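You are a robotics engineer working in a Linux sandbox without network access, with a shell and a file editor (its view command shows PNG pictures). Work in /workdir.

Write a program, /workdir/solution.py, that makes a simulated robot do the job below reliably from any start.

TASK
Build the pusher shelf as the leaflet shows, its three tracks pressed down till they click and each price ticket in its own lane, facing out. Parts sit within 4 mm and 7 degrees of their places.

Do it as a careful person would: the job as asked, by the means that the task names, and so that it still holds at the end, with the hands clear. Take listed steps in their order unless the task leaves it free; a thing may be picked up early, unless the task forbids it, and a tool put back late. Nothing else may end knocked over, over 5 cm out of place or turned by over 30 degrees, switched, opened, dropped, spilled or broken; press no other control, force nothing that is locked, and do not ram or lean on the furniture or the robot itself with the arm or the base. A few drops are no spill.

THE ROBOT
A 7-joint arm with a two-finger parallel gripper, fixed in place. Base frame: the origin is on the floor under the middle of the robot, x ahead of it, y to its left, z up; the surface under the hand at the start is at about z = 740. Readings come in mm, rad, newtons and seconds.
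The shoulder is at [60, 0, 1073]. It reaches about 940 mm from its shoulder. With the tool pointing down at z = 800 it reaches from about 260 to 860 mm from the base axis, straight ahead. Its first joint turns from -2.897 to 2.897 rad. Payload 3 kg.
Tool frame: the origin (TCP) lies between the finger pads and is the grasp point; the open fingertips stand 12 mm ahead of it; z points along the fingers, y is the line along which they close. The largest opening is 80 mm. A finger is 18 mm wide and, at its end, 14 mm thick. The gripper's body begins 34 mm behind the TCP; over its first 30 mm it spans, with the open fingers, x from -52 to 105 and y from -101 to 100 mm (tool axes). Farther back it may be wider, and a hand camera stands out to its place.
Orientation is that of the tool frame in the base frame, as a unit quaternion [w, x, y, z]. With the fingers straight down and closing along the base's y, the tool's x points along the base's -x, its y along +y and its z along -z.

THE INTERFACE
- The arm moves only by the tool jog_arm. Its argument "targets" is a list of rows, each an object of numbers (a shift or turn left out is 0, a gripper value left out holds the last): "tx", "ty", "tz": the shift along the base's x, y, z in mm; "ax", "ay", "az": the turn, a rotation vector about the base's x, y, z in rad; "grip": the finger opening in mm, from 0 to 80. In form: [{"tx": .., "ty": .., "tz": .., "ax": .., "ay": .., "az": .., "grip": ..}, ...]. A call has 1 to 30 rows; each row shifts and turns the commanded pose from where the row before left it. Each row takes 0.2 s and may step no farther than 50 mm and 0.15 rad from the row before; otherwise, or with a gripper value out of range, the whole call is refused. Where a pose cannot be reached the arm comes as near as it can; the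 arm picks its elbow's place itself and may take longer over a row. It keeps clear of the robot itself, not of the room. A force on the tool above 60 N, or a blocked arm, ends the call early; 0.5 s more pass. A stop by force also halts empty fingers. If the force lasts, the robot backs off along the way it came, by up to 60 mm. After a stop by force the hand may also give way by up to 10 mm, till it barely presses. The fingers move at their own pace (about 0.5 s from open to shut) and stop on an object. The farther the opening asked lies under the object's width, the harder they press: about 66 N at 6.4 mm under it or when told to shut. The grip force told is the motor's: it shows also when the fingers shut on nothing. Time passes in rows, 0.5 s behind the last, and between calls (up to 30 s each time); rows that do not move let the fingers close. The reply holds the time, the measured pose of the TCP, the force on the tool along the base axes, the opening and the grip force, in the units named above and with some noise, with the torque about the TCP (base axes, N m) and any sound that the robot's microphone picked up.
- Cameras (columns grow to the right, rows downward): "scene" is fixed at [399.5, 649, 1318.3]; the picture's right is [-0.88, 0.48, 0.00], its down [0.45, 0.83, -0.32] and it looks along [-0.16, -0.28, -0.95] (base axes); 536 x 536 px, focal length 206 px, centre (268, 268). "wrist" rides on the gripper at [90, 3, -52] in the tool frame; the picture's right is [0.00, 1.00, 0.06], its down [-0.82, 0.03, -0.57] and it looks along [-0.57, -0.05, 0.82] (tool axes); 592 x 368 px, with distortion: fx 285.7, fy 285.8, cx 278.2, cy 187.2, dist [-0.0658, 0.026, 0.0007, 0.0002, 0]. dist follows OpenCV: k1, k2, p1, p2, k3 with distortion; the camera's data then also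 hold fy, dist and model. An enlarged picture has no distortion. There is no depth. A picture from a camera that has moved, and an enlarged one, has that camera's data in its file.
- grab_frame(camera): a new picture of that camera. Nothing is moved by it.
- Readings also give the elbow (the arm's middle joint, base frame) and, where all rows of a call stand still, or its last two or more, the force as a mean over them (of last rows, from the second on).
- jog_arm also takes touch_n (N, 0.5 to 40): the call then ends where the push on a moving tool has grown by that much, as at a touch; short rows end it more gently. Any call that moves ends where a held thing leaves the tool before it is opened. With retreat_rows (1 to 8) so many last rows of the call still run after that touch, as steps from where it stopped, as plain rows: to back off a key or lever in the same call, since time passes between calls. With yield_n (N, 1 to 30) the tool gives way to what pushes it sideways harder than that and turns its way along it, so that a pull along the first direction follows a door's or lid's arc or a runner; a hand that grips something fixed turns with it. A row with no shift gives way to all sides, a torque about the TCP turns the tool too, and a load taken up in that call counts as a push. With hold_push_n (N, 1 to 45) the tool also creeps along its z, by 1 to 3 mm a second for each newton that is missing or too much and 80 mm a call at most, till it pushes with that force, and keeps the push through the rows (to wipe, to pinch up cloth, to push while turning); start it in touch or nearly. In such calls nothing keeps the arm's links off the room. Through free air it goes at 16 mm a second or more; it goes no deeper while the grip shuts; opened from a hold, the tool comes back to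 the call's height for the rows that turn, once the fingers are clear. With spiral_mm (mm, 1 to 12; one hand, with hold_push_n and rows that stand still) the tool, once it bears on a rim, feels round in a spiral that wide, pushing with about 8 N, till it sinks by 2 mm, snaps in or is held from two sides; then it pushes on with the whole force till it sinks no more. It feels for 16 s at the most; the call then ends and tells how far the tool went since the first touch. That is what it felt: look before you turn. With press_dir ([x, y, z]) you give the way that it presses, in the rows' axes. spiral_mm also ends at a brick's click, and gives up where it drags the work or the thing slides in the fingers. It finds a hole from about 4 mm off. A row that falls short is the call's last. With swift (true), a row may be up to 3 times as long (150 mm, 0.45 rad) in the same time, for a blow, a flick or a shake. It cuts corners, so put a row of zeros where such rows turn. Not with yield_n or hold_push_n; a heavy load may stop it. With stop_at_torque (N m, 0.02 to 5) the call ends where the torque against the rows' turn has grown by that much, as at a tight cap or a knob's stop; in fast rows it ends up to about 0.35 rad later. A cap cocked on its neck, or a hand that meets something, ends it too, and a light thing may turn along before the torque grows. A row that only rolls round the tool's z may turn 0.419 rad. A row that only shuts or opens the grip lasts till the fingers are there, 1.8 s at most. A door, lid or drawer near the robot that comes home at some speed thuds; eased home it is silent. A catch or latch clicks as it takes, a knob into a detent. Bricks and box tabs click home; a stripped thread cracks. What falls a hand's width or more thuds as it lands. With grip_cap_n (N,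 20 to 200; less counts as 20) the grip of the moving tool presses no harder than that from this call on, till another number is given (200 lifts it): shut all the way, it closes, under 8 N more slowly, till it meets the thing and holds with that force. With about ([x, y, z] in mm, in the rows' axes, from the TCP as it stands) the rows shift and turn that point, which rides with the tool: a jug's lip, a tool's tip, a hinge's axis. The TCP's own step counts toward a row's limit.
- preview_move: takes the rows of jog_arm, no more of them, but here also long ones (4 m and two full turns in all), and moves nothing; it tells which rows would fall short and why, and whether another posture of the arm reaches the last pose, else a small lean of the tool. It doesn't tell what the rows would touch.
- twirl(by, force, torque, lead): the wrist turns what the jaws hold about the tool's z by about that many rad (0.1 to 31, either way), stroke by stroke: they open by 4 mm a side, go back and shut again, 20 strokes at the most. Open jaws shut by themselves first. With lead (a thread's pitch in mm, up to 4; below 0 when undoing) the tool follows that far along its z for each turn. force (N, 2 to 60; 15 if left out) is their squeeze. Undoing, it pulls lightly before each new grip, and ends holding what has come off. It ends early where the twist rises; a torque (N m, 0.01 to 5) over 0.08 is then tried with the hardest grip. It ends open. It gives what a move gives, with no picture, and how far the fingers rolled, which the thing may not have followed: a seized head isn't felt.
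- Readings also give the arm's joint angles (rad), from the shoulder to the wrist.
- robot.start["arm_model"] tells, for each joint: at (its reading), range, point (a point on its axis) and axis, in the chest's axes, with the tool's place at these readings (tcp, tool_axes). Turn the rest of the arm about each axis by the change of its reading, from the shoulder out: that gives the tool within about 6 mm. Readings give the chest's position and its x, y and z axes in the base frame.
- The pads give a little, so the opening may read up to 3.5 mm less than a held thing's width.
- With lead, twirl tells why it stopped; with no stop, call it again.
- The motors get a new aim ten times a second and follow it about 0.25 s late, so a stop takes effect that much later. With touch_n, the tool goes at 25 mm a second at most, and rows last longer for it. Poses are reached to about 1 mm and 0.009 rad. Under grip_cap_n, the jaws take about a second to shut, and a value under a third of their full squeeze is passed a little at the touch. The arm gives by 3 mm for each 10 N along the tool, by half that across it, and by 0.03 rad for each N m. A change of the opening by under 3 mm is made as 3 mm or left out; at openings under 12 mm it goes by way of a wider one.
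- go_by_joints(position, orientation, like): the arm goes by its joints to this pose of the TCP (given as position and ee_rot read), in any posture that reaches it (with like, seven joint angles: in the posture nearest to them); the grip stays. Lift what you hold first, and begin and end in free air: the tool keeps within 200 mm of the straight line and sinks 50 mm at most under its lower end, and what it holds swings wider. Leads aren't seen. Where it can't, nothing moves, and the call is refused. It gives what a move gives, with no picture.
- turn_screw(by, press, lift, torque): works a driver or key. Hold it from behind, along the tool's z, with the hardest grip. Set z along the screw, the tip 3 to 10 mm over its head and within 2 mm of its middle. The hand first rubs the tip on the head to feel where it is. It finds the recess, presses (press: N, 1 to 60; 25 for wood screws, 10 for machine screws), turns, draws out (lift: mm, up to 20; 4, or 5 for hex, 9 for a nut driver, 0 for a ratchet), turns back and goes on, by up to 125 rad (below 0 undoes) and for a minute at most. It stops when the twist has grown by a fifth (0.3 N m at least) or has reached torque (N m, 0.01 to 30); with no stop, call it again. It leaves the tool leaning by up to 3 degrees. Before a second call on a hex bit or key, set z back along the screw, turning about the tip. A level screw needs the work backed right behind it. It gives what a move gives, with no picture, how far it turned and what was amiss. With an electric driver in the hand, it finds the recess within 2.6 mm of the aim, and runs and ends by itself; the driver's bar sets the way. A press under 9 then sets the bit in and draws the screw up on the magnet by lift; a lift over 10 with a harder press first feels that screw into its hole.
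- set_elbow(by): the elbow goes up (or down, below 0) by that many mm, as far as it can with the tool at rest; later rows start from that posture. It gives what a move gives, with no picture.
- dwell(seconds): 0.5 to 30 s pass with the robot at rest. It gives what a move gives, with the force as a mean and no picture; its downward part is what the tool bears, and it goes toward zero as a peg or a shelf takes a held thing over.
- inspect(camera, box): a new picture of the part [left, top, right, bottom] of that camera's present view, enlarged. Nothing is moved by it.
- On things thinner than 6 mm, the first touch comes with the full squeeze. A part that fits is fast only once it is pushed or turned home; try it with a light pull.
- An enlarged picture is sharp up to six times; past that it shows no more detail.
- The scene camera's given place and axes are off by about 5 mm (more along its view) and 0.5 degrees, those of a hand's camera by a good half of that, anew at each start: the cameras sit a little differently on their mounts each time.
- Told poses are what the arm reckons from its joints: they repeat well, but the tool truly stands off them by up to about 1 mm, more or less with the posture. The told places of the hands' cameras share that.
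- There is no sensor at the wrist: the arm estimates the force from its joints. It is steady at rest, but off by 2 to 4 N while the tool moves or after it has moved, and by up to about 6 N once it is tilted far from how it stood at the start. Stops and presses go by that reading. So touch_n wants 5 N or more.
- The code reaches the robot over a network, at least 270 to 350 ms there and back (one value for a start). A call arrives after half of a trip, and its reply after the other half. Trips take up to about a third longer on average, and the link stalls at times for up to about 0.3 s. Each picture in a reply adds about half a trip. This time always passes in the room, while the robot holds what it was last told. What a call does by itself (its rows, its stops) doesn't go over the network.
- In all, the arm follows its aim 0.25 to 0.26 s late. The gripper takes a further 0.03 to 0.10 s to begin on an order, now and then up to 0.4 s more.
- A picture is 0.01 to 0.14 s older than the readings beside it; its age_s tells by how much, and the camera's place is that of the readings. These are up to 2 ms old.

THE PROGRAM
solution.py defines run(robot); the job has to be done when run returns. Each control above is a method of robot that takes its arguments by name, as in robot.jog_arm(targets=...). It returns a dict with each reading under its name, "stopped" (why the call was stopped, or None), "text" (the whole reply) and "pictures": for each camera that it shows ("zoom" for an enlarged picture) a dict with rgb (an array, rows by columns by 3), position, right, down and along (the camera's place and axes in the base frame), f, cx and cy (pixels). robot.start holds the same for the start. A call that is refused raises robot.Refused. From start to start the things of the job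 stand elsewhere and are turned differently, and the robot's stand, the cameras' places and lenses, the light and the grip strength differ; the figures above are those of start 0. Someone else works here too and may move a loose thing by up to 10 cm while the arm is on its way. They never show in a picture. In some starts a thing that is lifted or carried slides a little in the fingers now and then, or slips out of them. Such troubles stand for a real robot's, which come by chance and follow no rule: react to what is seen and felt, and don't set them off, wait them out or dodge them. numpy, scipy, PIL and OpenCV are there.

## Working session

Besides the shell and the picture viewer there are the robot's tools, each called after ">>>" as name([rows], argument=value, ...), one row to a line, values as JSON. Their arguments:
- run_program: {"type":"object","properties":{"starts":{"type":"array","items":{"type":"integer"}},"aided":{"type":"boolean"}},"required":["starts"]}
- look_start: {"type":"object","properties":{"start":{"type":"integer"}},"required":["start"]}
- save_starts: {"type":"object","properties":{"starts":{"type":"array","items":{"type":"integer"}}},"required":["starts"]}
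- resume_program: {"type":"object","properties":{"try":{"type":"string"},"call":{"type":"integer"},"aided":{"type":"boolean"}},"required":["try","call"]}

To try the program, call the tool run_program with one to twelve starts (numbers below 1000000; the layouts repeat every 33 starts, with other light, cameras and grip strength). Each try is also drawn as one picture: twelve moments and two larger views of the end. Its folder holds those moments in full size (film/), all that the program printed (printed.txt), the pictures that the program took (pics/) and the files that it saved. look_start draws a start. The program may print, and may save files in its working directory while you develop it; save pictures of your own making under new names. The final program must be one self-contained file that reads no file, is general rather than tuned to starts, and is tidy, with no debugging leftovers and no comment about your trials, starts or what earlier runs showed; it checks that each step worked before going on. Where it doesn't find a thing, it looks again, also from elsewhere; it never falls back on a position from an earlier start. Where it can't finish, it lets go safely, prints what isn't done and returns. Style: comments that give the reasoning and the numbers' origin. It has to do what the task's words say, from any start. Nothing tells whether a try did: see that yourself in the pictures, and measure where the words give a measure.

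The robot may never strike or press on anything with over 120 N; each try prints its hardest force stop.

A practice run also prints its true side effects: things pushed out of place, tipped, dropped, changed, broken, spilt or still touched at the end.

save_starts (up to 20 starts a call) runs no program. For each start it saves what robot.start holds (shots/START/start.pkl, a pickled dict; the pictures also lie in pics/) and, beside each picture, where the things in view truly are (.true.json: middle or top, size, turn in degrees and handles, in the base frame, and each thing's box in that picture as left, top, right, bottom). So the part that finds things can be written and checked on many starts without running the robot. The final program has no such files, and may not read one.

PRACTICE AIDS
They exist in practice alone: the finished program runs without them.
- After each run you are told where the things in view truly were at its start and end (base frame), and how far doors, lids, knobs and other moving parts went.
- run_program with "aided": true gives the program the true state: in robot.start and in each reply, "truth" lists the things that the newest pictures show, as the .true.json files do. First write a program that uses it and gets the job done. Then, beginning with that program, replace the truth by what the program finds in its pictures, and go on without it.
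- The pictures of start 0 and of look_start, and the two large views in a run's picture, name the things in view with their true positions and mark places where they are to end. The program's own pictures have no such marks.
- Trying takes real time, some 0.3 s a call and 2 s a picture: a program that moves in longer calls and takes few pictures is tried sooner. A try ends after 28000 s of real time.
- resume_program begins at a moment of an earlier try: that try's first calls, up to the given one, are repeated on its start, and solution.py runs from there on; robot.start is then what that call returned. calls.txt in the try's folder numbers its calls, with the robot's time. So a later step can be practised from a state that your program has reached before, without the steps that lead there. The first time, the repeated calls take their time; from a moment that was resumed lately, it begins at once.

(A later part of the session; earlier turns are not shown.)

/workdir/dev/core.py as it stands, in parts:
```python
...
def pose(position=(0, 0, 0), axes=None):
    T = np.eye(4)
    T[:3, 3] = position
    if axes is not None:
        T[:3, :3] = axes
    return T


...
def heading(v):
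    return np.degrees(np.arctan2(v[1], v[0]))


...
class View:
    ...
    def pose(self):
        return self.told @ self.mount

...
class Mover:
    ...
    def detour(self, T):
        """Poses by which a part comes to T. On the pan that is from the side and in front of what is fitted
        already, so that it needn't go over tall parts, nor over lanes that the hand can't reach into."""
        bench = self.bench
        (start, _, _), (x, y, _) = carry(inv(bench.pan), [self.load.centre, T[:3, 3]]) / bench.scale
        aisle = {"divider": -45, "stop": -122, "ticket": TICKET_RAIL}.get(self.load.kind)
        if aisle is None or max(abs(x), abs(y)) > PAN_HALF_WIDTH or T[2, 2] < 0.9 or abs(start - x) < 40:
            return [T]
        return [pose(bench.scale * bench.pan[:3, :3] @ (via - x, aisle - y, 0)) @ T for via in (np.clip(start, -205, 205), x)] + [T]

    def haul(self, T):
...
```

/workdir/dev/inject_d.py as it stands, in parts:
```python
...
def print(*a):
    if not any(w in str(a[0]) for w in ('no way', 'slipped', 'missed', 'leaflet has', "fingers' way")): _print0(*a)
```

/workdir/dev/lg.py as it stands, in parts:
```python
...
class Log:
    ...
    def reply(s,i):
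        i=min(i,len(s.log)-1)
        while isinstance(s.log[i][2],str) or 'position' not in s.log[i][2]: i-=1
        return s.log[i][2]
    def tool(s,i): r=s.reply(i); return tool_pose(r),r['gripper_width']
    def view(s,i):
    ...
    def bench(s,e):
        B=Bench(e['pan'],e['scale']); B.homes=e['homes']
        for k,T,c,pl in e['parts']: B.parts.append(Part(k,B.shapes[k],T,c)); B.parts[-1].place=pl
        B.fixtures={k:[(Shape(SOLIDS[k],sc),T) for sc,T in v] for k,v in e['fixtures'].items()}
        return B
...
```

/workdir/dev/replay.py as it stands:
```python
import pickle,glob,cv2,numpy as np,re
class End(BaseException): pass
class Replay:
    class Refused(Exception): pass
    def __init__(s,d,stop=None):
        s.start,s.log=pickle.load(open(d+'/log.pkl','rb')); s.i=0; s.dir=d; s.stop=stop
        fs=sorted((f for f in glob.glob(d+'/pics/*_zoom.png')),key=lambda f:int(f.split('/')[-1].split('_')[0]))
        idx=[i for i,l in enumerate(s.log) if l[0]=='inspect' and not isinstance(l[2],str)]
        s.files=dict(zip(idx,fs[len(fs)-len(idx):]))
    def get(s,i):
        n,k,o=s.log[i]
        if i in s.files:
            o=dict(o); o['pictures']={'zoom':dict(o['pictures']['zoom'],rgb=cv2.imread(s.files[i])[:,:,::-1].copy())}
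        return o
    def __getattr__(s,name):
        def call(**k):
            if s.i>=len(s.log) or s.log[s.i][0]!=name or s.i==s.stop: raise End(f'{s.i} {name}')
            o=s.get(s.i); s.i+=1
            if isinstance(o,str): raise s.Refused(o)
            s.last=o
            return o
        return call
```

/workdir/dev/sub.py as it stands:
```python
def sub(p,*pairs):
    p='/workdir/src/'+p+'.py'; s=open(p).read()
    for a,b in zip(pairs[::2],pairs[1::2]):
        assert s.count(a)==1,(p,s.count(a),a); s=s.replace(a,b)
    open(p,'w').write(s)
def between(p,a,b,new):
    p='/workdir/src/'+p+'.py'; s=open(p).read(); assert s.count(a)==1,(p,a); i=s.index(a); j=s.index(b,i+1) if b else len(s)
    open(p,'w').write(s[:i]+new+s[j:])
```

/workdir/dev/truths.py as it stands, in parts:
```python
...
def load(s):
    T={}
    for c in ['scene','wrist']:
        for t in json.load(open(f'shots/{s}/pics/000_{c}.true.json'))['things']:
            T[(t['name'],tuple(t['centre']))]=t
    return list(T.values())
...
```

```bash
cd /workdir; cat > /tmp/t.py <<'E'
from lg import *
L=Log('24:233'); e=L.ev[229]; B=L.bench(e)
print('pan',B.pan[:3,3],heading(B.pan[:,0]),B.table)
for k,v in B.fixtures.items():
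    for s,T in v: print(k,T[:3,3],heading(T[:,0]))
for i in range(e['i']-2,e['i']+3):
    n,a,r=L.log[i]
    print(i,n,len(a.get('targets',[])),r.get('position'),r.get('gripper_width'),r.get('time'),r.get('stopped'), [l for l in r.get('text','').split('\n') if 'ound' in l])
n,a,r=L.log[e['i']]
p=np.array(L.reply(e['i']-1)['position'])
for t in a['targets']:
    p=p+[t['tx'],t['ty'],t['tz']]; print(p,np.degrees([t['ax'],t['ay'],t['az']]))
E
PYTHONPATH=dev python /tmp/t.py
```

```text
Traceback (most recent call last):
  File "/tmp/t.py", line 1, in <module>
    from lg import *
  File "/workdir/dev/lg.py", line 2, in <module>
    import core as S
  File "/workdir/dev/core.py", line 6, in <module>
    import cv2
ModuleNotFoundError: No module named 'cv2'
```

View /workdir/runs/024_start233/film/06_621s.png

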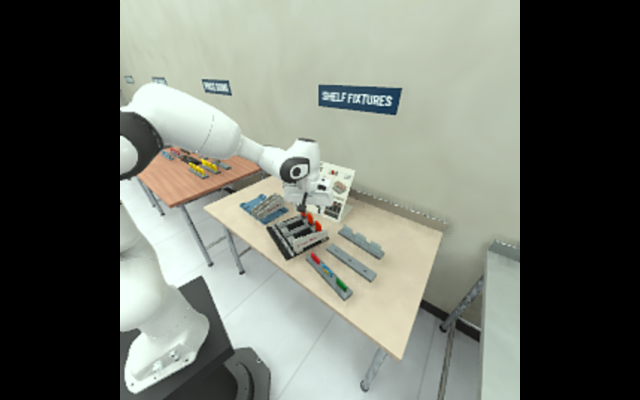

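```bash
cd /workdir; cp /tmp/t.py dev/t_tmp.py; python dev/t_tmp.py
```

```text
pan [625.6 141.5 765.5] -97.52937031502142 742.3263731094715
leaflet [801.4 267.5 742.9] -75.29549199565342
rack [615.6 348.  742.8] 97.4409522618238
holder [ 831.6 -130.9  742.6] 94.46411989961841
holder [ 701.9 -173.2  743.6] 94.62708777220222
holder [ 574.9 -154.4  742.7] -91.84427465949
576 inspect 0 None None None None []
577 jog_arm 5 [571.7, -237.6, 803.3] 55.0 1194.7 None []
578 jog_arm 30 [564.7, -223.4, 813.7] 0.0 1196.4 stopped in row 4: the held thing left the tool; the commanded pose is now the measured one []
579 jog_arm 1 [564.8, -223.1, 814.1] 0.0 1197.4 None []
580 jog_arm 3 [564.5, -223.3, 902.5] 0.0 1198.8 None []
[ 571.7 -237.6  813.7] [0. 0. 0.]
[ 568.9 -231.3  813.7] [0.  0.  5.4]
[ 566.1 -225.   813.7] [ 0.  -0.   5.5]
[ 563.4 -218.6  813.7] [ 0.  -0.   5.5]
[ 560.6 -212.3  813.7] [ 0.  -0.   5.5]
[ 557.8 -206.   813.7] [ 0.  -0.   5.5]
[ 555.  -199.7  813.7] [ 0.  -0.   5.5]
[ 552.2 -193.4  813.6] [ 0.  -0.   5.5]
[ 549.4 -187.1  813.6] [ 0.  -0.   5.5]
[ 546.6 -180.8  813.6] [ 0.  -0.   5.5]
[ 543.8 -174.4  813.6] [ 0.  -0.   5.5]
[ 541.1 -168.1  813.6] [ 0.  -0.   5.5]
[ 538.3 -161.8  813.6] [ 0.  -0.   5.5]
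[ 535.5 -155.5  813.6] [ 0.  -0.   5.5]
[ 532.7 -149.2  813.6] [ 0.  -0.   5.5]
[ 529.9 -142.9  813.6] [ 0.  -0.   5.5]
[ 527.1 -136.6  813.6] [ 0.  -0.   5.5]
[ 524.3 -130.3  810.7] [ 0.  -0.   5.5]
[ 521.5 -124.   810.7] [ 0.  -0.   5.5]
[ 518.8 -117.6  810.7] [ 0.  -0.   5.5]
[ 516.  -111.3  810.7] [ 0.  -0.   5.5]
[ 513.2 -105.   810.7] [ 0.  -0.   5.4]
[510.4 -98.7 810.7] [ 0.  -0.   5.4]
[507.6 -92.4 810.7] [ 0.  -0.   5.4]
[504.8 -86.1 810.7] [ 0.  -0.   5.4]
[502.  -79.8 827. ] [ 0.  -0.   5.4]
[499.2 -73.5 827. ] [ 0.  -0.   5.4]
[496.5 -67.2 827. ] [ 0.  -0.   5.4]
[493.7 -60.9 826.6] [ 0.  -0.   5.4]
[490.9 -54.6 826.6] [ 0.  -0.   5.4]
```

```bash
cd /workdir; cat dev/see.py; cat src/h_look.py
```

```text
# usage: see.py run:start ev ev ... [run:start ev ...]
from lg import *
ims=[];lab=[]
for a in sys.argv[1:]:
    if ':' in a: L=Log(a); name=a; continue
    n,_,sel=a.partition('.'); e=L.ev[int(n)]; B=L.bench(e)
    for j,v in enumerate(L.views(e)):
        if sel and str(j) not in sel: continue
        if e['name'] in('locate','hunt'):
            sh=B.shapes[e['kind']]; p=L.part(B,e); it=[(sh,e['prior'],(255,0,255))]*(not e['found']) if 'prior' in e else []; it+=[(sh,T) for T in e['found'][:1]]; oth=B.bodies(p)
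        elif e['name'] in 'AB': sh=B.shapes[e['load']]; it=[(sh,e[k],c) for k,c in(('T0',(255,0,255)),('T',(0,255,0))) if k in e]; oth=[]
        else: it=B.bodies(); oth=[]
        ims.append(overlay(S,v,it,1,others=oth)); lab.append(f'{name} {n} {e["name"]}')
c=min(len(ims),4 if len(ims)!=6 else 3); grid(ims,c,440,280,'/tmp/a.png',lab)


# ----------------------------------------------------------------------------
# Looking
# ----------------------------------------------------------------------------

class Missing(Trouble):
    """A thing isn't near where it was thought to be."""


def ticket_colour(T, scale, views):
    """The colour that prevails along the ticket's top, above its print."""
    points = carry(T, scale * np.linspace((-25, 0, 32), (25, 0, 32), 15))
    seen = np.concatenate([view.colours_at(points) for view in views])
    return max(TICKET_COLOURS, key=lambda name: np.sum(seen == TICKET_COLOURS[name]))


def print_on_front(ticket, views, others):
    """How strongly (-1 to 1) the views say that the print is on the ticket's -y face.

    It covers half of the middle of its face; the other face is plain.
    """
    votes = [0.0]
    for view, side in itertools.product(views, (-1, 1)):
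        face = list(itertools.product(range(-18, 19, 2), [4 * side], range(4, 29, 2)))
        squareness = unit(view.eye - ticket.centre) @ ticket.pose[:3, 1] * side
        seen = view.colours_at(carry(ticket.pose, ticket.shape.scale * np.array(face)), others)
        if squareness > 0.15 and len(seen) > len(face) / 2:
            printed = np.mean(seen != TICKET_COLOURS[ticket.colour]) > 0.2 and np.mean(seen == YELLOW) > 0.03
            votes.append(-side * squareness * (1 if printed else -1))
    return np.clip(sum(votes), -1, 1)


class Scout:
    """Keeps the bench up to date, through the hand's camera."""

    def __init__(self, mover):
        self.mover, self.arm, self.bench = mover, mover.arm, mover.bench
        self.pan_quality = 0.8      # how well the pan fitted when it was last seen,
        self.pan_views = []         # and the pictures of that

    def outward(self, point):
        return unit((point - self.arm.shoulder) * (1, 1, 0))

    def beside_pan(self, degrees, farther):
        """A point on the table, so far round the shoulder from the pan and so much farther out."""
        middle = np.r_[self.bench.pan[:2, 3], self.bench.table]
        return carry(turn(Z, degrees, self.arm.shoulder), middle + farther * self.outward(middle))

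    def look(self, target, distance, angles, radius=None):
        """Pictures of a point from each (yaw, tilt) that the arm can take, enlarged on so many mm round it.

        At a yaw of 0 the camera is on the robot's side; it looks straight down at a tilt of 28.
        """
        arm, views, out = self.arm, [], self.outward(target)
        ball = target + radius * unit(np.vstack([box(1, 1, 1), np.eye(3), -np.eye(3)])) if radius else None
        for yaw, tilt in angles:
            # Leaning back brings a far point within reach; more distance gets clear of what is tall.
            for more, lean in itertools.product((0, 70, 140), (0, 8, -8, 16, -16, 24, 32, 40)):
                T = turn(np.cross(out, Z), lean, target) @ arm.viewpoint(target, distance + more, heading(out) + yaw, tilt)
                joints = arm.kinematics.solve(T)
                if joints is not None and T[2, 3] > self.bench.table + 160 and self.mover.in_free_air(joints):
                    with contextlib.suppress(Trouble):
                        self.mover.travel(T)
                        if arm.opening < 70:
                            arm.grip(80)
                        views.append(arm.picture(ball))
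                    break
        if not views:
            raise Trouble("the camera can't get there")
        return views

    def find_pan(self, scene):
        """Find the pan, and with it the kit's scale, the table's height, the camera's true mount and the light."""
        bench, height = self.bench, self.bench.pan[2, 3]
        hints = [guess_pan(scene, height)[1][:3, 3]] + [carry(turn(Z, bearing), (600, 0, height)) for bearing in (0, 40, -40, 80, -80)]
        for hint in hints:
            score, pan, scale = guess_pan(self.look(hint, 450, [(0, 20)])[0], height)
            debug("guess", score=score)  # DEBUG
            if score > 0.6:     # the pan correlates at 0.7 to 0.9, other things at under 0.5
                break
        else:
            raise Trouble("the pan wasn't found")
        views = []
        for distance, angles in ((400, [(-90, 0), (0, -15), (90, 0), (150, 15)]), (540, [(60, 15), (-30, 20)]), (270, [(-60, 10), (30, 15)])):
            views += self.look(pan[:3, 3], distance, angles, 190)
        bench.set_kit(*calibrate(views, pan, scale, self.arm.mount))
        self.arm.light = light_on(bench.pan, bench.scale, views)

    def fit_pan(self, guess, views, mm):
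        bench, moved = self.bench, guess @ inv(self.bench.pan)
        others = [part.body if part.place is None else (part.shape, moved @ part.pose) for part in bench.parts]
        return fit(bench.pan_shape, guess, views, (mm, mm, 0.2, 0.02, 0.02, mm / 3), others)

    def sweep_for_pan(self, views):
        """The best fit of a pan that has been shoved by up to 14 cm and 30 degrees, with all that is fitted on it."""
        bench = self.bench
        remainders = [Remainder(view, [], bench.fixtures["leaflet"]) for view in views]
        bodies = [(bench.pan_shape, bench.pan)] + [part.body for part in bench.parts if part.place is not None]
        shifts = np.array([shift(x, y) for x, y in itertools.product(range(-140, 141, 5), repeat=2)])
        moves = [shifts @ turn(Z, yaw, bench.pan[:3, 3]) for yaw in range(-30, 31, 3)]
        evidence = np.hstack([sum(remainder.evidence(shape.edges[::3], some @ T, False)[0]
                                  for remainder in remainders for shape, T in bodies) for some in moves])
        poses, guesses = np.vstack(moves)[np.argsort(-evidence)] @ bench.pan, [bench.pan]
        for _ in range(12):
            guesses.append(poses[0])
            poses = poses[norm(poses[:, :3, 3] - poses[0, :3, 3]) > 16]
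        return best_fit(self.fit_pan(guess, views, 8) for guess in guesses)

    def check_pan(self):
        """Measure the pan anew: it lies loose, and shifts under a push."""
        bench = self.bench
        # Shifted along its rails it still fits by half, so any marked fall in quality is looked into.
        for enough in (max(self.pan_quality - 0.15, 0.35), 0.35):
            # From over its middle lane, the rails show between the dividers.
            yaw = heading(bench.pan[:, 1]) - heading(self.outward(bench.pan[:3, 3]))
            views = self.look(bench.pan[:3, 3], 360, [(yaw, 5), (yaw + 45, 26)], 170)
            best = best_fit(self.fit_pan(bench.pan, views, mm) for mm in (2, 10))
            debug("pan", q=best.quality, d=tw(bench.pan, best.pose)[[0, 1, 2, 5]], views=views, sweep=best.quality <= enough)  # DEBUG
            if best.quality > enough:
                self.pan_quality, self.pan_views = best.quality, views
                bench.move_pan(best.pose)
                return
            bench.move_pan(self.sweep_for_pan(self.look(bench.pan[:3, 3], 500, [(yaw, 10), (yaw - 70, 22)], 280)).pose)
        raise Trouble("the pan can't be made out")

    def check_fitted(self):
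        """A fitted part counts as loose again if it has since been knocked out or pushed aslant."""
        for part in self.bench.parts:
            if part.place is not None and not part.clicked:
                seen = best_fit(fit(part.shape, guess, self.pan_views, part.shape.spread(1.5), self.bench.bodies(part))
                                for guess in leanings(part.kind, part.pose, 6))
                debug("fitted", kind=part.kind, q=seen.quality, d=tw(part.pose, seen.pose))  # DEBUG
                # In its place, two thirds and more of a part's edges are borne out.
                if seen.quality < 0.55 or apart(seen.pose, part.pose)[1] > 4:
                    debug("TROUBLE", what="    UNPLACED")  # DEBUG
                    part.place, part.pose = None, seen.pose

    def find_leaflet(self):
        """It stands behind the pan, and has a scale of its own."""
        views = []
        for degrees, farther, tilt in ((0, 330, -30), (-20, 150, -5), (20, 150, -5), (-35, 300, -25), (35, 300, -25)):
            views += self.look(self.beside_pan(degrees, farther) + 125 * Z, 480, [(0, tilt)])
            if len(views) >= 3:
                search, found = Search(views, self.bench), []
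                for scale in np.arange(0.92, 1.09, 0.02):
                    shape = Shape(SOLIDS["leaflet"], scale)
                    found += search.standing("leaflet", shape, np.array([2 * scale, shape.corners[:, 2].max()]), 1)
                debug("leaflet", c=[(f.evidence, f.clearness, f.shape.scale) for f in ranked(found)[:2]])  # DEBUG
                if found:
                    self.bench.fixtures["leaflet"] = [ranked(found)[0][:2]]
                    return
        raise Trouble("the leaflet wasn't found")

    def read_leaflet(self):
        """The tickets' colours from left to right: three bars at the foot of the panel "from above"."""
        shape, T = self.bench.fixtures["leaflet"][0]
        patch = np.array(list(itertools.product(np.arange(-8, 8.1, 0.5), np.arange(-9, 9.1, 0.5), [0])))
        bars = carry(T @ SHEET, shape.scale * np.array([patch + (x, 24.5, 0) for x in (123, 150, 177.5)]))
        for distance, yaw in ((340, 0), (300, 30), (420, -30)):
            view = self.look(bars.mean((0, 1)), distance, [(yaw, -15)], 70)[0]
            rgb = sample(view.rgb, view.project(bars))
            # The paper tells the light's colour.
            rgb = rgb / np.percentile(view.rgb, 85, axis=(0, 1))
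            tints = (rgb - rgb.mean(2, keepdims=True)).mean(1)
            scores = sorted((tints[range(3), order].sum(), order) for order in itertools.permutations(range(3)))
            debug("order", view=view, best=scores[-1], second=scores[-2][0])  # DEBUG
            if scores[-1][0] - scores[-2][0] > 0.01:
                return [list(TICKET_COLOURS)[channel] for channel in scores[-1][1]]
        raise Trouble("the leaflet couldn't be read")

    def find_fixtures(self, views):
        """Enter the rack and the holders, as far as they are still lacking. Gives the doubtful ones."""
        bench, shapes, doubtful = self.bench, self.bench.shapes, []
        # The dividers hide much of the rack, and tell its ends apart; once they are gone, the ends are alike.
        full = Shape(SOLIDS["rack"] + [SOLIDS["divider"][0] + (x, 0, SEAT) for x in SLOTS["divider"][1]], bench.scale)
        for kind, looks, count in (("rack", (full, shapes["rack"]), 1), ("holder", (shapes["holder"],), 3)):
            while len(bench.fixtures[kind]) < count:
                search, heights = Search(views, bench), np.unique(shapes[kind].corners[:, 2])
                found = ranked([sighting for shape in looks for sighting in search.standing(kind, shape, heights, 6 * count)])
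                debug(kind, c=[(f.evidence, f.clearness) for f in found[:2]])  # DEBUG
                if not found:
                    break
                shape, T, evidence, _ = found[0]
                ways = [T] if shape is full else [T, T @ turn(Z, 180, shape.centre)]
                bench.fixtures[kind].append((shapes[kind], min(ways, key=lambda P: apart(P, bench.pan)[0])))
                # A holder gathers about 20 in each view that shows all of it; so may the edge of a bench, in one view.
                if kind == "holder" and evidence < 30:
                    doubtful.append(bench.fixtures[kind][-1])
        return doubtful

    def lacking(self, kind):
        return len(PLACES[kind]) - len(self.bench.of_kind(kind))

    def find_parts(self, views, middle, radius):
        """Enter the parts that are still lacking: first those in slots, then one by one those that lie about."""
        def enter(kind, sightings):
            for shape, T, _, _ in sightings[:self.lacking(kind)]:
                self.bench.parts.append(Part(kind, shape, T, ticket_colour(T, shape.scale, views) if kind == "ticket" else ""))
            debug("found " + kind, c=[(f.evidence, f.clearness) for f in sightings])  # DEBUG
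            return sightings

        kinds = "divider", "paddle", "ticket", "stop", "track"      # the tallest and the clearest first
        for kind in filter(self.lacking, kinds):
            # The holders are alike, so each of their slots goes to the kind that explains it best.
            search, rivals = Search(views, self.bench), [other for other in filter(self.lacking, kinds) if SLOTS[other] == SLOTS[kind]]
            found = ranked([sighting for rival in rivals for sighting in search.seated(rival)])
            enter(kind, [sighting for sighting in found if sighting.shape is self.bench.shapes[kind]])
        for kind in kinds:
            while self.lacking(kind) and enter(kind, Search(views, self.bench).anywhere(kind, middle, radius)[:1]):
                pass

    def find_things(self, views, middle, radius):
        """Enter all that is still lacking. A doubtful holder is believed only if there is a part on it."""
        bench, doubtful = self.bench, self.find_fixtures(views)
        self.find_parts(views, middle, radius)
        for body in doubtful:
            if all(gap(body, part.body, 5) >= 5 for part in bench.parts):
                bench.fixtures["holder"] = [other for other in bench.fixtures["holder"] if other is not body]

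    def take_stock(self):
        """Find the rack, the holders and all loose parts afresh."""
        bench, views = self.bench, []
        for degrees, farther, yaw in ((-20, 60, 0), (-30, -120, 0), (-30, 0, -90), (-42, 20, 0), (5, 120, 0),
                                      (22, 60, 0), (28, 60, 90), (45, 140, 0), (42, 60, 90)):
            with contextlib.suppress(Trouble):
                views += self.look(self.beside_pan(degrees, farther), 490, [(yaw, 15)])
        bench.parts = [part for part in bench.parts if part.place is not None]
        bench.fixtures.update(rack=[], holder=[])
        # Twice, as faint things stand out better once the clear ones are accounted for.
        for _ in range(2):
            self.find_things(views, bench.pan[:3, 3], WORK_RADIUS)
        # What is still lacking is hidden or faint: go over the table patch by patch, from nearer.
        for degrees, farther in itertools.product((20, -20, 0, 40, -40, 60, -60), (-90, 130)):
            if any(map(self.lacking, PLACES)) or not bench.fixtures["rack"]:
                with contextlib.suppress(Trouble):
                    spot = self.beside_pan(degrees, farther)
                    self.find_things(self.look(spot, 380, [(0, 10), (110, 10), (-110, 10)]), spot, 250)
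        debug("stock", views=views, bodies=bench.bodies(), scale=100 * bench.scale, mount=tw(np.eye(4), self.arm.mount))  # DEBUG
        if not bench.fixtures["rack"]:
            raise Trouble("the rack wasn't found")

    def hunt(self, part):
        """Find a part that has fallen or been moved, somewhere near where it was."""
        spot, found = np.r_[part.centre[:2], self.bench.table + 20], []
        for distance, radius, angles in ((320, part.shape.radius + 70, [(0, 5), (110, 8), (-110, 8)]),
                                         (400, part.shape.radius + 170, [(55, 12), (0, 30), (-55, 12), (150, 10)])):
            views = self.look(spot, distance, angles, radius)
            search = Search(views, self.bench, part)
            found = ranked(found + search.seated(part.kind) + search.anywhere(part.kind, spot, radius + 30))
            debug("hunt", views=views, kind=part.kind, found=found, c=[(f.evidence, f.clearness) for f in found[:3]], spot=spot, radius=radius)  # DEBUG
            if found and found[0].clearness > CLEAR:
                break
        if not found:
            raise Missing("it is out of sight")
        return found[0].pose

    def locate(self, part):
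        """Measure a part's pose from close by, from either side of its longest extent."""
        bench, shape, last_seen = self.bench, part.shape, part.pose
        for _ in range(3):
            centre, seated = part.centre, bench.in_slot(part)
            yaw = (heading(part.pose[:3, :3] @ SLOT_AXES[part.kind]) - heading(self.outward(centre)) + 90) % 180 - 90
            angles = [(yaw - off * np.copysign(1, yaw), 3) for off in (-45, 45, 150)]
            views = self.look(centre, 300, angles[:2] if seated else angles, shape.radius + (15 if seated else 30))
            search = Search(views, bench, part)
            found = search.near(part.kind, shape, leanings(part.kind, part.pose) + [part.pose @ turn(Z, 180)], shape.spread(2.5))
            if not (seated and found and found[0].clearness > CLEAR):
                found = ranked(found + search.anywhere(part.kind, centre, shape.radius + 30))
                # Of two that show about as well, it is the one that lies where it should.
                found.sort(key=lambda seen: -seen.evidence * (1.5 if norm(carry(seen.pose, shape.centre) - centre) < 30 else 1))
            debug("locate", views=views, kind=part.kind, found=found, prior=part.pose, c=[(f.evidence, f.clearness) for f in found[:2]], d=found and carry(found[0].pose, shape.centre) - centre)  # DEBUG
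            part.pose = found[0].pose if found else self.hunt(part)
            if found and norm(part.centre - centre) < 30:
                if part.kind == "ticket":
                    self.read_ticket(part, views)
                self.check_neighbours(part, views)
                return
        part.pose = last_seen
        raise Missing("it can't be made out")

    def check_neighbours(self, part, views):
        """A loose part beside it may have come to lean into the fingers' way."""
        for other in self.bench.parts:
            if other is not part and other.place is None and gap(other.body, part.body, 40) < 40:
                found = Search(views, self.bench, other).near(other.kind, other.shape, leanings(other.kind, other.pose), other.shape.spread(1.5))
                debug("neighbour", c=[(f.evidence, f.clearness) for f in found], d=found and tw(other.pose, found[0].pose))  # DEBUG
                if found:
                    other.pose = found[0].pose

    def read_ticket(self, ticket, views):
        """Read its colour, and turn its frame so that the print is on the -y face."""
        ticket.colour = ticket_colour(ticket.pose, ticket.shape.scale, views)
        vote = print_on_front(ticket, views, self.bench.bodies(ticket))
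        if abs(vote) < 0.2:
            views = self.look(ticket.centre, 340, [(0, -15), (60, -15), (-60, -15)], 60)
            vote += print_on_front(ticket, views, self.bench.bodies(ticket))
        debug("ticket", colour=ticket.colour, vote=vote)  # DEBUG
        if vote < 0:
            ticket.pose = ticket.pose @ turn(Z, 180)
```

```bash
cd /workdir; cat src/b_models.py src/e_arm.py
```

```text
# ----------------------------------------------------------------------------
# The kit, measured by triangulation in enlarged pictures. Its parts share one
# scale, which differs by some percent from kit to kit and is read off the pan.
# Each part's frame lies as the pan's does once the part is in place: x to the
# right, y to the rear, z up from the shoulder on which it sits.
# ----------------------------------------------------------------------------

LANES = (-84.0, 0.0, 84.0)
DIVIDER_LINES = (-126.0, -42.0, 42.0, 126.0)
FRONT_RAIL, REAR_RAIL, STOP_RAIL, TICKET_RAIL = -54.0, 96.0, -97.0, -125.0
RAIL_HALF_WIDTHS = {FRONT_RAIL: 18.1, REAR_RAIL: 18.1, STOP_RAIL: 8.3, TICKET_RAIL: 8.0}
PAN_HALF_WIDTH, PAN_HEIGHT, RAIL_HEIGHT = 136.7, 24.4, 11.3
SEAT = 20.4             # of a part's shoulder over the table, in the rack or in a holder
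CHAMFER = 2.0           # of every slot: the aim has to be better than this
TAB = 11.5              # how far a tab or peg goes into its slot
SOCKET_Y, BAR_TOP, SOCKET_TOP = 70.0, 12.0, 24.0
SHEET = shift(z=2) @ turn(X, 60)    # the leaflet's face, from the middle of its lower edge

SOLIDS = {
    "track": [box(14, 100, (0, BAR_TOP)), box(14, (60.4, 79.6), (BAR_TOP, SOCKET_TOP)),
              box(7, (63, 87), (-TAB, 0)), box(7, (-87, -63), (-TAB, 0))],
    "paddle": [rounded_plate(26, 0, 60, 11, 5), box(9, 2.5, (-TAB, 0))],
    "divider": [carry(turn(Z, -90), plate(arc(90, 65, 15, 0, 90) + [(59.5, 80)] + arc(-98, 39.1, 7, 102, 180)
                                          + [(-105, 0), (105, 0)], 2)),
                box(2, (63, 87), (-TAB, 0)), box(2, (-87, -63), (-TAB, 0))],
    "stop": [rounded_plate(30, 0, 50, 7.5, 2.5), box(20, 2.5, (-TAB, 0))],
    "ticket": [box(29, 4, (0, 34)), box(15, 2.5, (-TAB, 0))],
    # These stand on the table, at z = 0. The rack has its first slot at x = 0.
    "rack": [box((-14, 283), 99.5, (0, 8.5)), box((-14, 283), (57, 93), (8.5, SEAT)), box((-14, 283), (-93, -57), (8.5, SEAT))],
    "holder": [box(135.5, 25.5, (0, 16.5))],
    "leaflet": [carry(SHEET, box(210, (0, 300), (-2, 0)))],
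}
# Where the parts sit in the rack and in the holders, as they come.
SLOTS = {"divider": ("rack", (0, 35, 70, 105)), "track": ("rack", (155, 210, 265)),
         **dict.fromkeys(("paddle", "stop", "ticket"), ("holder", (-88.2, 0, 88.2)))}
# The way that a part's slots run. Those of the rack and the holders let it lean about that by so many degrees.
SLOT_AXES = {"track": Y, "divider": Y, "paddle": X, "stop": X, "ticket": X}
LEAN = 11.0

BLACK, PALE, RED, GREEN, BLUE, YELLOW = 1, 2, 4, 8, 16, 32
TICKET_COLOURS = {"red": RED, "green": GREEN, "blue": BLUE}
# Points of a thing, the colours that may show there, from which side if that matters, and the share that lies bare.
Paint = collections.namedtuple("Paint", "points colours side bare", defaults=(0 * Z, 1))
PAINTS = {
    "track": [Paint(box(6, (-85, 40), (5, 7)), PALE | BLACK), Paint(box(8, (66, 74), (20, 22)), BLACK, Z)],
    "paddle": [Paint(box(19, 1, (8, 52)), RED)],
    "divider": [Paint(box(0, 85, (8, 35)), PALE)],
    "stop": [Paint(box(22, 1, (8, 42)), PALE | BLUE)],
    "ticket": [Paint(box(25, 1, (5, 31)), RED | GREEN | BLUE | YELLOW)],
    "rack": [Paint(np.array(list(itertools.product(range(130, 275, 16), (-75, 75), [SEAT]))), BLUE, bare=0.4)],
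    "holder": [Paint(box(44, 20, (15, 16)), PALE | BLACK)],
    "leaflet": [Paint(carry(SHEET, box(205, (20, 290), 0)), PALE)],
}

# Where the leaflet has each kind of part on the pan, in the order of its steps.
MIDWAY = (FRONT_RAIL + REAR_RAIL) / 2
PLACES = {
    "track": [(x, MIDWAY, 0) for x in LANES],
    "paddle": [(x, MIDWAY + SOCKET_Y, SOCKET_TOP) for x in LANES],
    "divider": [(x, MIDWAY, 0) for x in DIVIDER_LINES],
    "stop": [(x, STOP_RAIL, 0) for x in LANES],
    "ticket": [(x, TICKET_RAIL, 0) for x in LANES],
}


def pan_shape(scale):
    """The pan, with its outline and the borders of its white rails and black slots as its edges."""
    slots = [(x, y, 7.2, 12.3) for x in LANES for y in (FRONT_RAIL, REAR_RAIL)]
    slots += [(x, y, 2.1, 12.3) for x in DIVIDER_LINES for y in (FRONT_RAIL, REAR_RAIL)]
    slots += [(x, y, half, 2.7) for x in LANES for y, half in ((STOP_RAIL, 20.2), (TICKET_RAIL, 15.2))]
    marks = []
    for x, y, half_x, half_y in slots:
        for out, side in ((half_x * X, half_y * Y), (half_y * Y, half_x * X)):
            for way in (out, -out):
                middle = way + (x, y, -CHAMFER)
                marks.append((middle - side, middle + side, unit(Z - 1.2 * unit(way)), -unit(way)))
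    for y, way in itertools.product((FRONT_RAIL, REAR_RAIL, STOP_RAIL), (-1, 1)):
        side, end = y + way * RAIL_HALF_WIDTHS[y], way * PAN_HALF_WIDTH
        marks.append(((end, y - 7, 0), (end, y + 7, 0), -way * X, way * X))
        # In such pieces that some still show between the tracks and the dividers.
        for first, last in (lane + np.array(span) for lane in LANES for span in ((-34, -19), (-13, 13), (19, 34))):
            marks += [((first, side, 0), (last, side, 0), -way * Y, way * Y),
                      ((first, side, -RAIL_HEIGHT), (last, side, -RAIL_HEIGHT), unit(way * Y - 0.35 * Z), way * Y)]
    outline = [(-Y, (-130, -133.5), (130, -133.5), 0), (Y, (-130, 130), (130, 130), -RAIL_HEIGHT)]
    outline += [(way * X, (way * 137.1, first), (way * 137.1, last), top) for way in (-1, 1)
                for first, last, top in ((-132, -118, 0), (-87, -74, -RAIL_HEIGHT), (-30, 72, -RAIL_HEIGHT))]
    for out, a, b, top in outline:
        marks += [((*a, top), (*b, top), -out, -out), ((*a, -PAN_HEIGHT), (*b, -PAN_HEIGHT), out, -out)]
    solids = [box(PAN_HALF_WIDTH, (-133, 130), (-PAN_HEIGHT, -RAIL_HEIGHT))]
    solids += [box(PAN_HALF_WIDTH, (y - half, y + half), (-RAIL_HEIGHT, 0)) for y, half in RAIL_HALF_WIDTHS.items()]
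    return Shape(solids, scale, marks, piece=26)


# ----------------------------------------------------------------------------
# The arm
# ----------------------------------------------------------------------------

DOWN = pose(axes=np.diag([-1.0, 1.0, -1.0]))    # fingers down, camera towards the robot


class Trouble(Exception):
    """A step didn't go as planned."""


class Kinematics:
    """Tells beforehand which poses the arm reaches, and in which posture."""

    def __init__(self, start):
        model = start["arm_model"]
        chest = pose(start["chest position"], np.transpose(start["chest axes"]))
        self.zero = np.array(model["at"])
        self.points = carry(chest, model["point"])
        self.axes = unit(np.array(model["axis"]) @ chest[:3, :3].T)
        self.tool = tool_pose(start)
        self.skew = np.array([np.cross(np.eye(3), axis) for axis in self.axes])
        self.low, self.high = np.transpose(model["range"]) + [[0.1], [-0.1]]
        # The elbow is straight at 0.47 rad; 0.8 keeps 10 mm of reach in hand.
        self.low[3] = 0.8

    def forward(self, joints):
        """The tool's pose, and each joint's point and axis."""
        a = (joints - self.zero)[:, None, None]
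        turns = np.eye(3) + np.sin(a) * self.skew + (1 - np.cos(a)) * self.skew @ self.skew
        R, t, points, axes = np.eye(3), np.zeros(3), [], []
        for point, axis, step in zip(self.points, self.axes, turns):
            points.append(R @ point + t)
            axes.append(R @ axis)
            R = R @ step
            t = points[-1] - R @ point
        return pose(t, R) @ self.tool, np.array(points), np.array(axes)

    def solve(self, T, seed=None):
        """Joint angles for a tool pose with the elbow up, or None."""
        if seed is None:
            bearing = np.radians(heading(T[:3, 3] - 200 * T[:3, 2] - self.points[0]))
            middle = (self.low[6] + self.high[6]) / 2
            roll = bearing - np.radians(heading(np.cross(T[:3, 1], Z) - T[:3, 0]))
            roll = (roll - middle + np.pi) % (2 * np.pi) - np.pi
            joints = self.solve(T, [bearing, 0.3, 0, 1.9, 0, 1.0, middle + roll])
            if joints is not None or abs(roll) < 2.4:
                return joints
            # Near the gap in the last joint's range, its other end may do.
            seed = [bearing, 0.3, 0, 1.9, 0, 1.0, middle - roll]
        joints = np.clip(seed, self.low, self.high)
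        weights = np.repeat([1 / 300, 1], 3)
        last = np.inf
        for count in range(40):
            tool, points, axes = self.forward(joints)
            error = weights * twist_between(tool, T)
            if norm(error) < 0.001:
                return joints
            if count > 6 and norm(error) > 0.97 * last:
                return None
            last = norm(error)
            jacobian = (weights * np.c_[np.cross(axes, tool[:3, 3] - points), axes]).T
            # The shoulder's twist is used sparingly, a joint at its limit not at all.
            ease = np.array([1, 1, 0.2, 1, 1, 1, 1])
            for _ in range(2):
                step = ease * (jacobian.T @ np.linalg.solve(jacobian * ease @ jacobian.T + 0.001 * np.eye(6), error))
                ease[((joints <= self.low) & (step < 0)) | ((joints >= self.high) & (step > 0))] = 0
            joints = np.clip(joints + step / max(1, 2 * abs(step).max()), self.low, self.high)
        return None


def tool_pose(reply):
    return pose(reply["position"], Rotation.from_quat(np.roll(reply["ee_rot"], -1)).as_matrix())


@functools.lru_cache(None)
def fingers(opening):
    """The two fingers in the tool frame: a pad 18 mm square, and a shank that steps outward."""
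    inner = opening / 2
    solids = [box(9, (inner, inner + 14), (-6, 12)),
              np.vstack([box(9, (inner + 8, inner + 14), (-6, -5.9)), box(10.5, (inner + 11, inner + 26), (-34, -22))])]
    return Shape(solids + [s * (1, -1, 1) for s in solids])


def hand_shape(lens):
    """The hand behind the fingers: body, the black box on its back, wrist, camera and its stalk."""
    camera = carry(lens, box(15, 15, (-30, -3)))
    return Shape([np.vstack([box(20, 101, (-40, -34)), box(32, 104, (-130, -92))]),
                  box((-53, -28), 17, (-82, -45)), box(45, (-90, 45), (-160, -108)), camera,
                  np.vstack([box((28, 32), 6, (-100, -88)), camera.mean(0) + box(2, 6, 6)])])


class Arm:
    """The robot's controls, and its latest readings."""

    def __init__(self, robot):
        self.robot = robot
        self.snaps = 0
        self.note(robot.start)
        self.kinematics = Kinematics(robot.start)
        self.shoulder = self.kinematics.points[0]
        self.camera = robot.start["pictures"]["wrist"]
        self.mount, self.light = np.eye(4), np.ones(3)
        self.lens = inv(self.tool) @ View(self.camera, self.mount).pose
        self.hand = hand_shape(self.lens)

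    def note(self, reply):
        self.stopped = reply.get("stopped") or ""
        self.tool = tool_pose(reply)
        self.joints = np.array(reply["joint angles"])
        self.opening = reply["gripper_width"]
        self.snaps += any(sound in str(reply.get("heard")) for sound in ("snap", "click"))

    def swing(self, T, joints, halvings=2):
        """Go by the joints; a way that is refused as too wide is taken in halves."""
        quaternion = np.roll(Rotation.from_matrix(T[:3, :3]).as_quat(), 1)
        try:
            self.note(self.robot.go_by_joints(position=T[:3, 3].tolist(), orientation=quaternion.tolist(), like=joints.tolist()))
        except self.robot.Refused:
            if not halvings:
                raise Trouble("the arm found no way") from None
            midway = (self.joints + joints) / 2
            self.swing(self.kinematics.forward(midway)[0], midway, halvings - 1)
            self.swing(T, joints, halvings - 1)

    def follow(self, poses, step=30.0, **options):
        """Go straight from pose to pose, by at most `step` mm a row. Tells whether nothing stopped the tool."""
        rows = []
        for A, B in zip([self.tool, *poses], poses):
            twist = twist_between(A, B)
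            count = int(max(norm(twist[:3]) / step, norm(twist[3:]) / min(0.13, step / 100))) + 1
            rows += [dict(zip(("tx", "ty", "tz", "ax", "ay", "az"), (twist / count).tolist()))] * count
        for done in range(0, len(rows), 30):
            self.note(self.robot.jog_arm(targets=rows[done:done + 30], **options))
            if self.stopped:
                return False
        return True

    def glide(self, T, step=30.0, **options):
        return self.follow([T], step, **options)

    def feel_for_slot(self, mm):
        self.note(self.robot.jog_arm(targets=[{}] * 6, hold_push_n=15, press_dir=[0, 0, -1], spiral_mm=mm))

    def grip(self, opening):
        self.note(self.robot.jog_arm(targets=[{"grip": float(np.clip(opening, 0, 80))}]))

    def picture(self, points=None):
        """A new picture from the hand, free of distortion, and enlarged on the points if there are any."""
        size = np.array(self.camera["rgb"].shape[1::-1])
        middle, half = size / 2, size / 2
        if points is not None:
            local = carry(inv(self.tool @ self.lens), points)
            pixels = (self.camera["cx"], self.camera["cy"]) + self.camera["f"] * local[:, :2] / np.maximum(local[:, 2:], 1)
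            pixels = np.clip(pixels, 0, size)
            half = half * np.clip(((np.ptp(pixels, axis=0) + 16) / size).max(), 1 / 6, 1)
            middle = np.clip((pixels.min(0) + pixels.max(0)) / 2, half, size - half)
        reply = self.robot.inspect(camera="wrist", box=np.r_[middle - half, middle + half].round().astype(int).tolist())
        return View(reply["pictures"]["zoom"], self.mount, [(fingers(round(self.opening)), self.tool)], self.light)

    def viewpoint(self, target, distance, yaw, tilt):
        """The tool pose from which the camera sees the target clear of the fingers."""
        T = turn(Z, yaw) @ turn(Y, tilt) @ DOWN
        # The fingertips lie 52 degrees off the tool's z as the camera sees them.
        sight = turn(Y, -28)[:3, 2]
        return pose(target - carry(T, self.lens[:3, 3] + distance * sight)) @ T
```

```bash
cd /workdir; python dev/see.py 24:233 231 232.012
```

```text
(no output)
```

View /tmp/a.png

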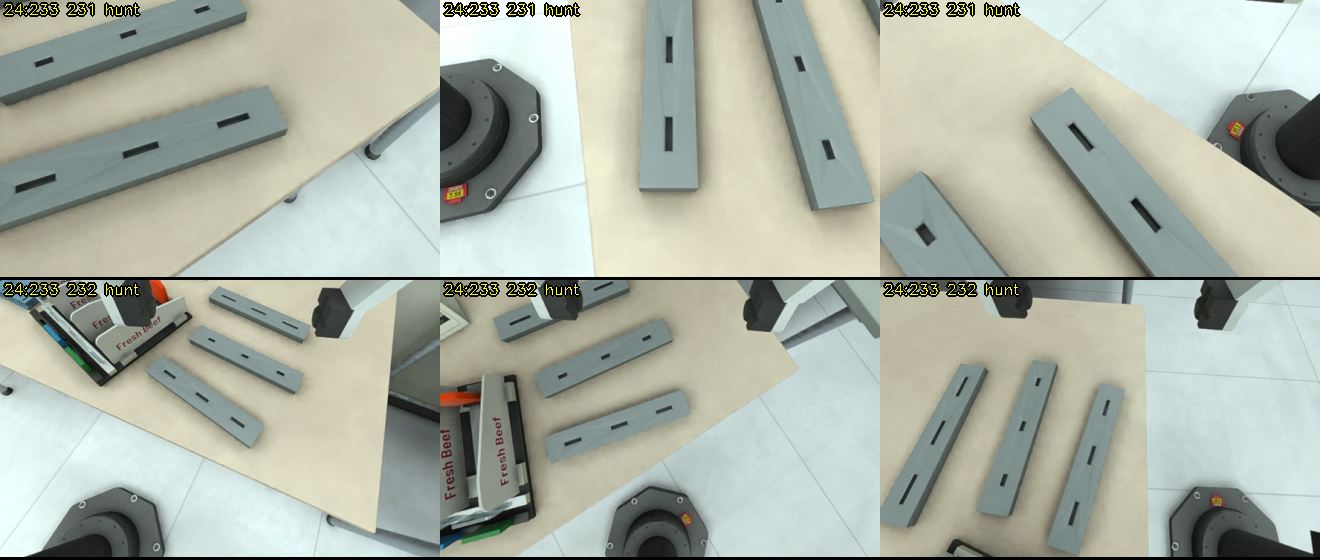

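```bash
cd /workdir; cat > dev/t_tmp.py <<'E'
import pickle,glob,numpy as np
np.set_printoptions(precision=0,suppress=True)
for d in sorted(glob.glob('runs/0[12]*_start*')):
    try: log=pickle.load(open(d+'/log.pkl','rb')); ev=pickle.load(open(d+'/ev.pkl','rb'))
    except Exception: continue
    if isinstance(log,tuple): log=log[-1] if isinstance(log[-1],list) else log[0]
    if isinstance(log,dict): log=log['log']
    if any(e['name']=='INJECT' for e in ev): continue
    for i,(n,a,r) in enumerate(x[:3] for x in log):
        if isinstance(r,dict) and 'left the tool' in (r.get('stopped') or ''):
            t=[e for e in ev if e['name']=='A' and e['i']<=i]
            if not t: continue
            e=t[-1]; j=e['i']-2
            r0=log[j][2]
            print(d[5:],e['load'],'dt %.1f'%(r['time']-r0['time']),'d',np.array(r['position'])-r0['position'],r['stopped'][11:18],'of',len(a.get('targets',[])),'w%.0f'%r0['gripper_width'])
E
python dev/t_tmp.py
```

```text
013_start9 paddle dt 3.1 d [-0.  6. 32.] row 5:  of 5 w50
013_start9 stop dt 18.2 d [-275.  137.   28.] row 14: of 15 w4
014_start104 divider dt 12.6 d [   9. -126.   49.] row 5:  of 13 w4
014_start109 divider dt 5.2 d [ -5.  -2. 129.] row 6:  of 30 w4
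017_start125 stop dt 60.7 d [ 0. -0. 51.] row 16: of 22 w5
017_start26 divider dt 17.8 d [ 156. -150.   78.] row 14: of 25 w4
017_start26 divider dt 5.5 d [  2. -17.  50.] row 10: of 30 w4
018_start213 paddle dt 3.5 d [ 2.  6. 30.] row 1:  of 30 w55
019_start219 track dt 3.8 d [-2. -5. 80.] row 4:  of 30 w18
019_start221 paddle dt 5.6 d [87. 60. 34.] row 12: of 30 w52
020_start228 stop dt 14.7 d [-299.  130.   95.] row 22: of 22 w4
024_start233 ticket dt 4.0 d [-7. 15. 29.] row 4:  of 30 w55
024_start246 track dt 5.9 d [-46.  94. 159.] row 14: of 30 w21
024_start246 track dt 2.5 d [ 0. -0. 18.] row 5:  of 5 w29
024_start246 paddle dt 5.8 d [-49. 165.  52.] row 13: of 27 w55
024_start246 stop dt 8.7 d [-327.   70.   38.] row 28: of 30 w5
```

```bash
cd /workdir; cat > /tmp/e.py <<'E'
from sub import *
sub('g_move','''        return [pose(bench.scale * bench.pan[:3, :3] @ (via - x, aisle - y, 0)) @ T for via in (np.clip(start, -205, 205), x)] + [T]
''','''        # The table may end just before the pan, so up to the pan's side the way keeps to the table's middle.
        corners = [(np.copysign(205, start), 0)] if abs(start) > 205 else []
        corners += [(np.clip(start, -150, 150), aisle), (x, aisle), (x, y)]
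        return [pose(bench.scale * bench.pan[:3, :2] @ np.subtract(corner, (x, y))) @ T for corner in corners]
''')
E
cd dev; PYTHONPATH=. python /tmp/e.py; cd ..; sh mk.sh; cat mk.sh; rm dev/t_tmp.py
```

```text
cd /workdir; cat src/[a-z]*_*.py > dev/core.py; grep -v '# DEBUG$' dev/core.py > dev/final.py; cat dev/core.py dev/rec.py $1 > solution.py; echo 'def debug(*a,**k): pass' >> dev/core.py
```

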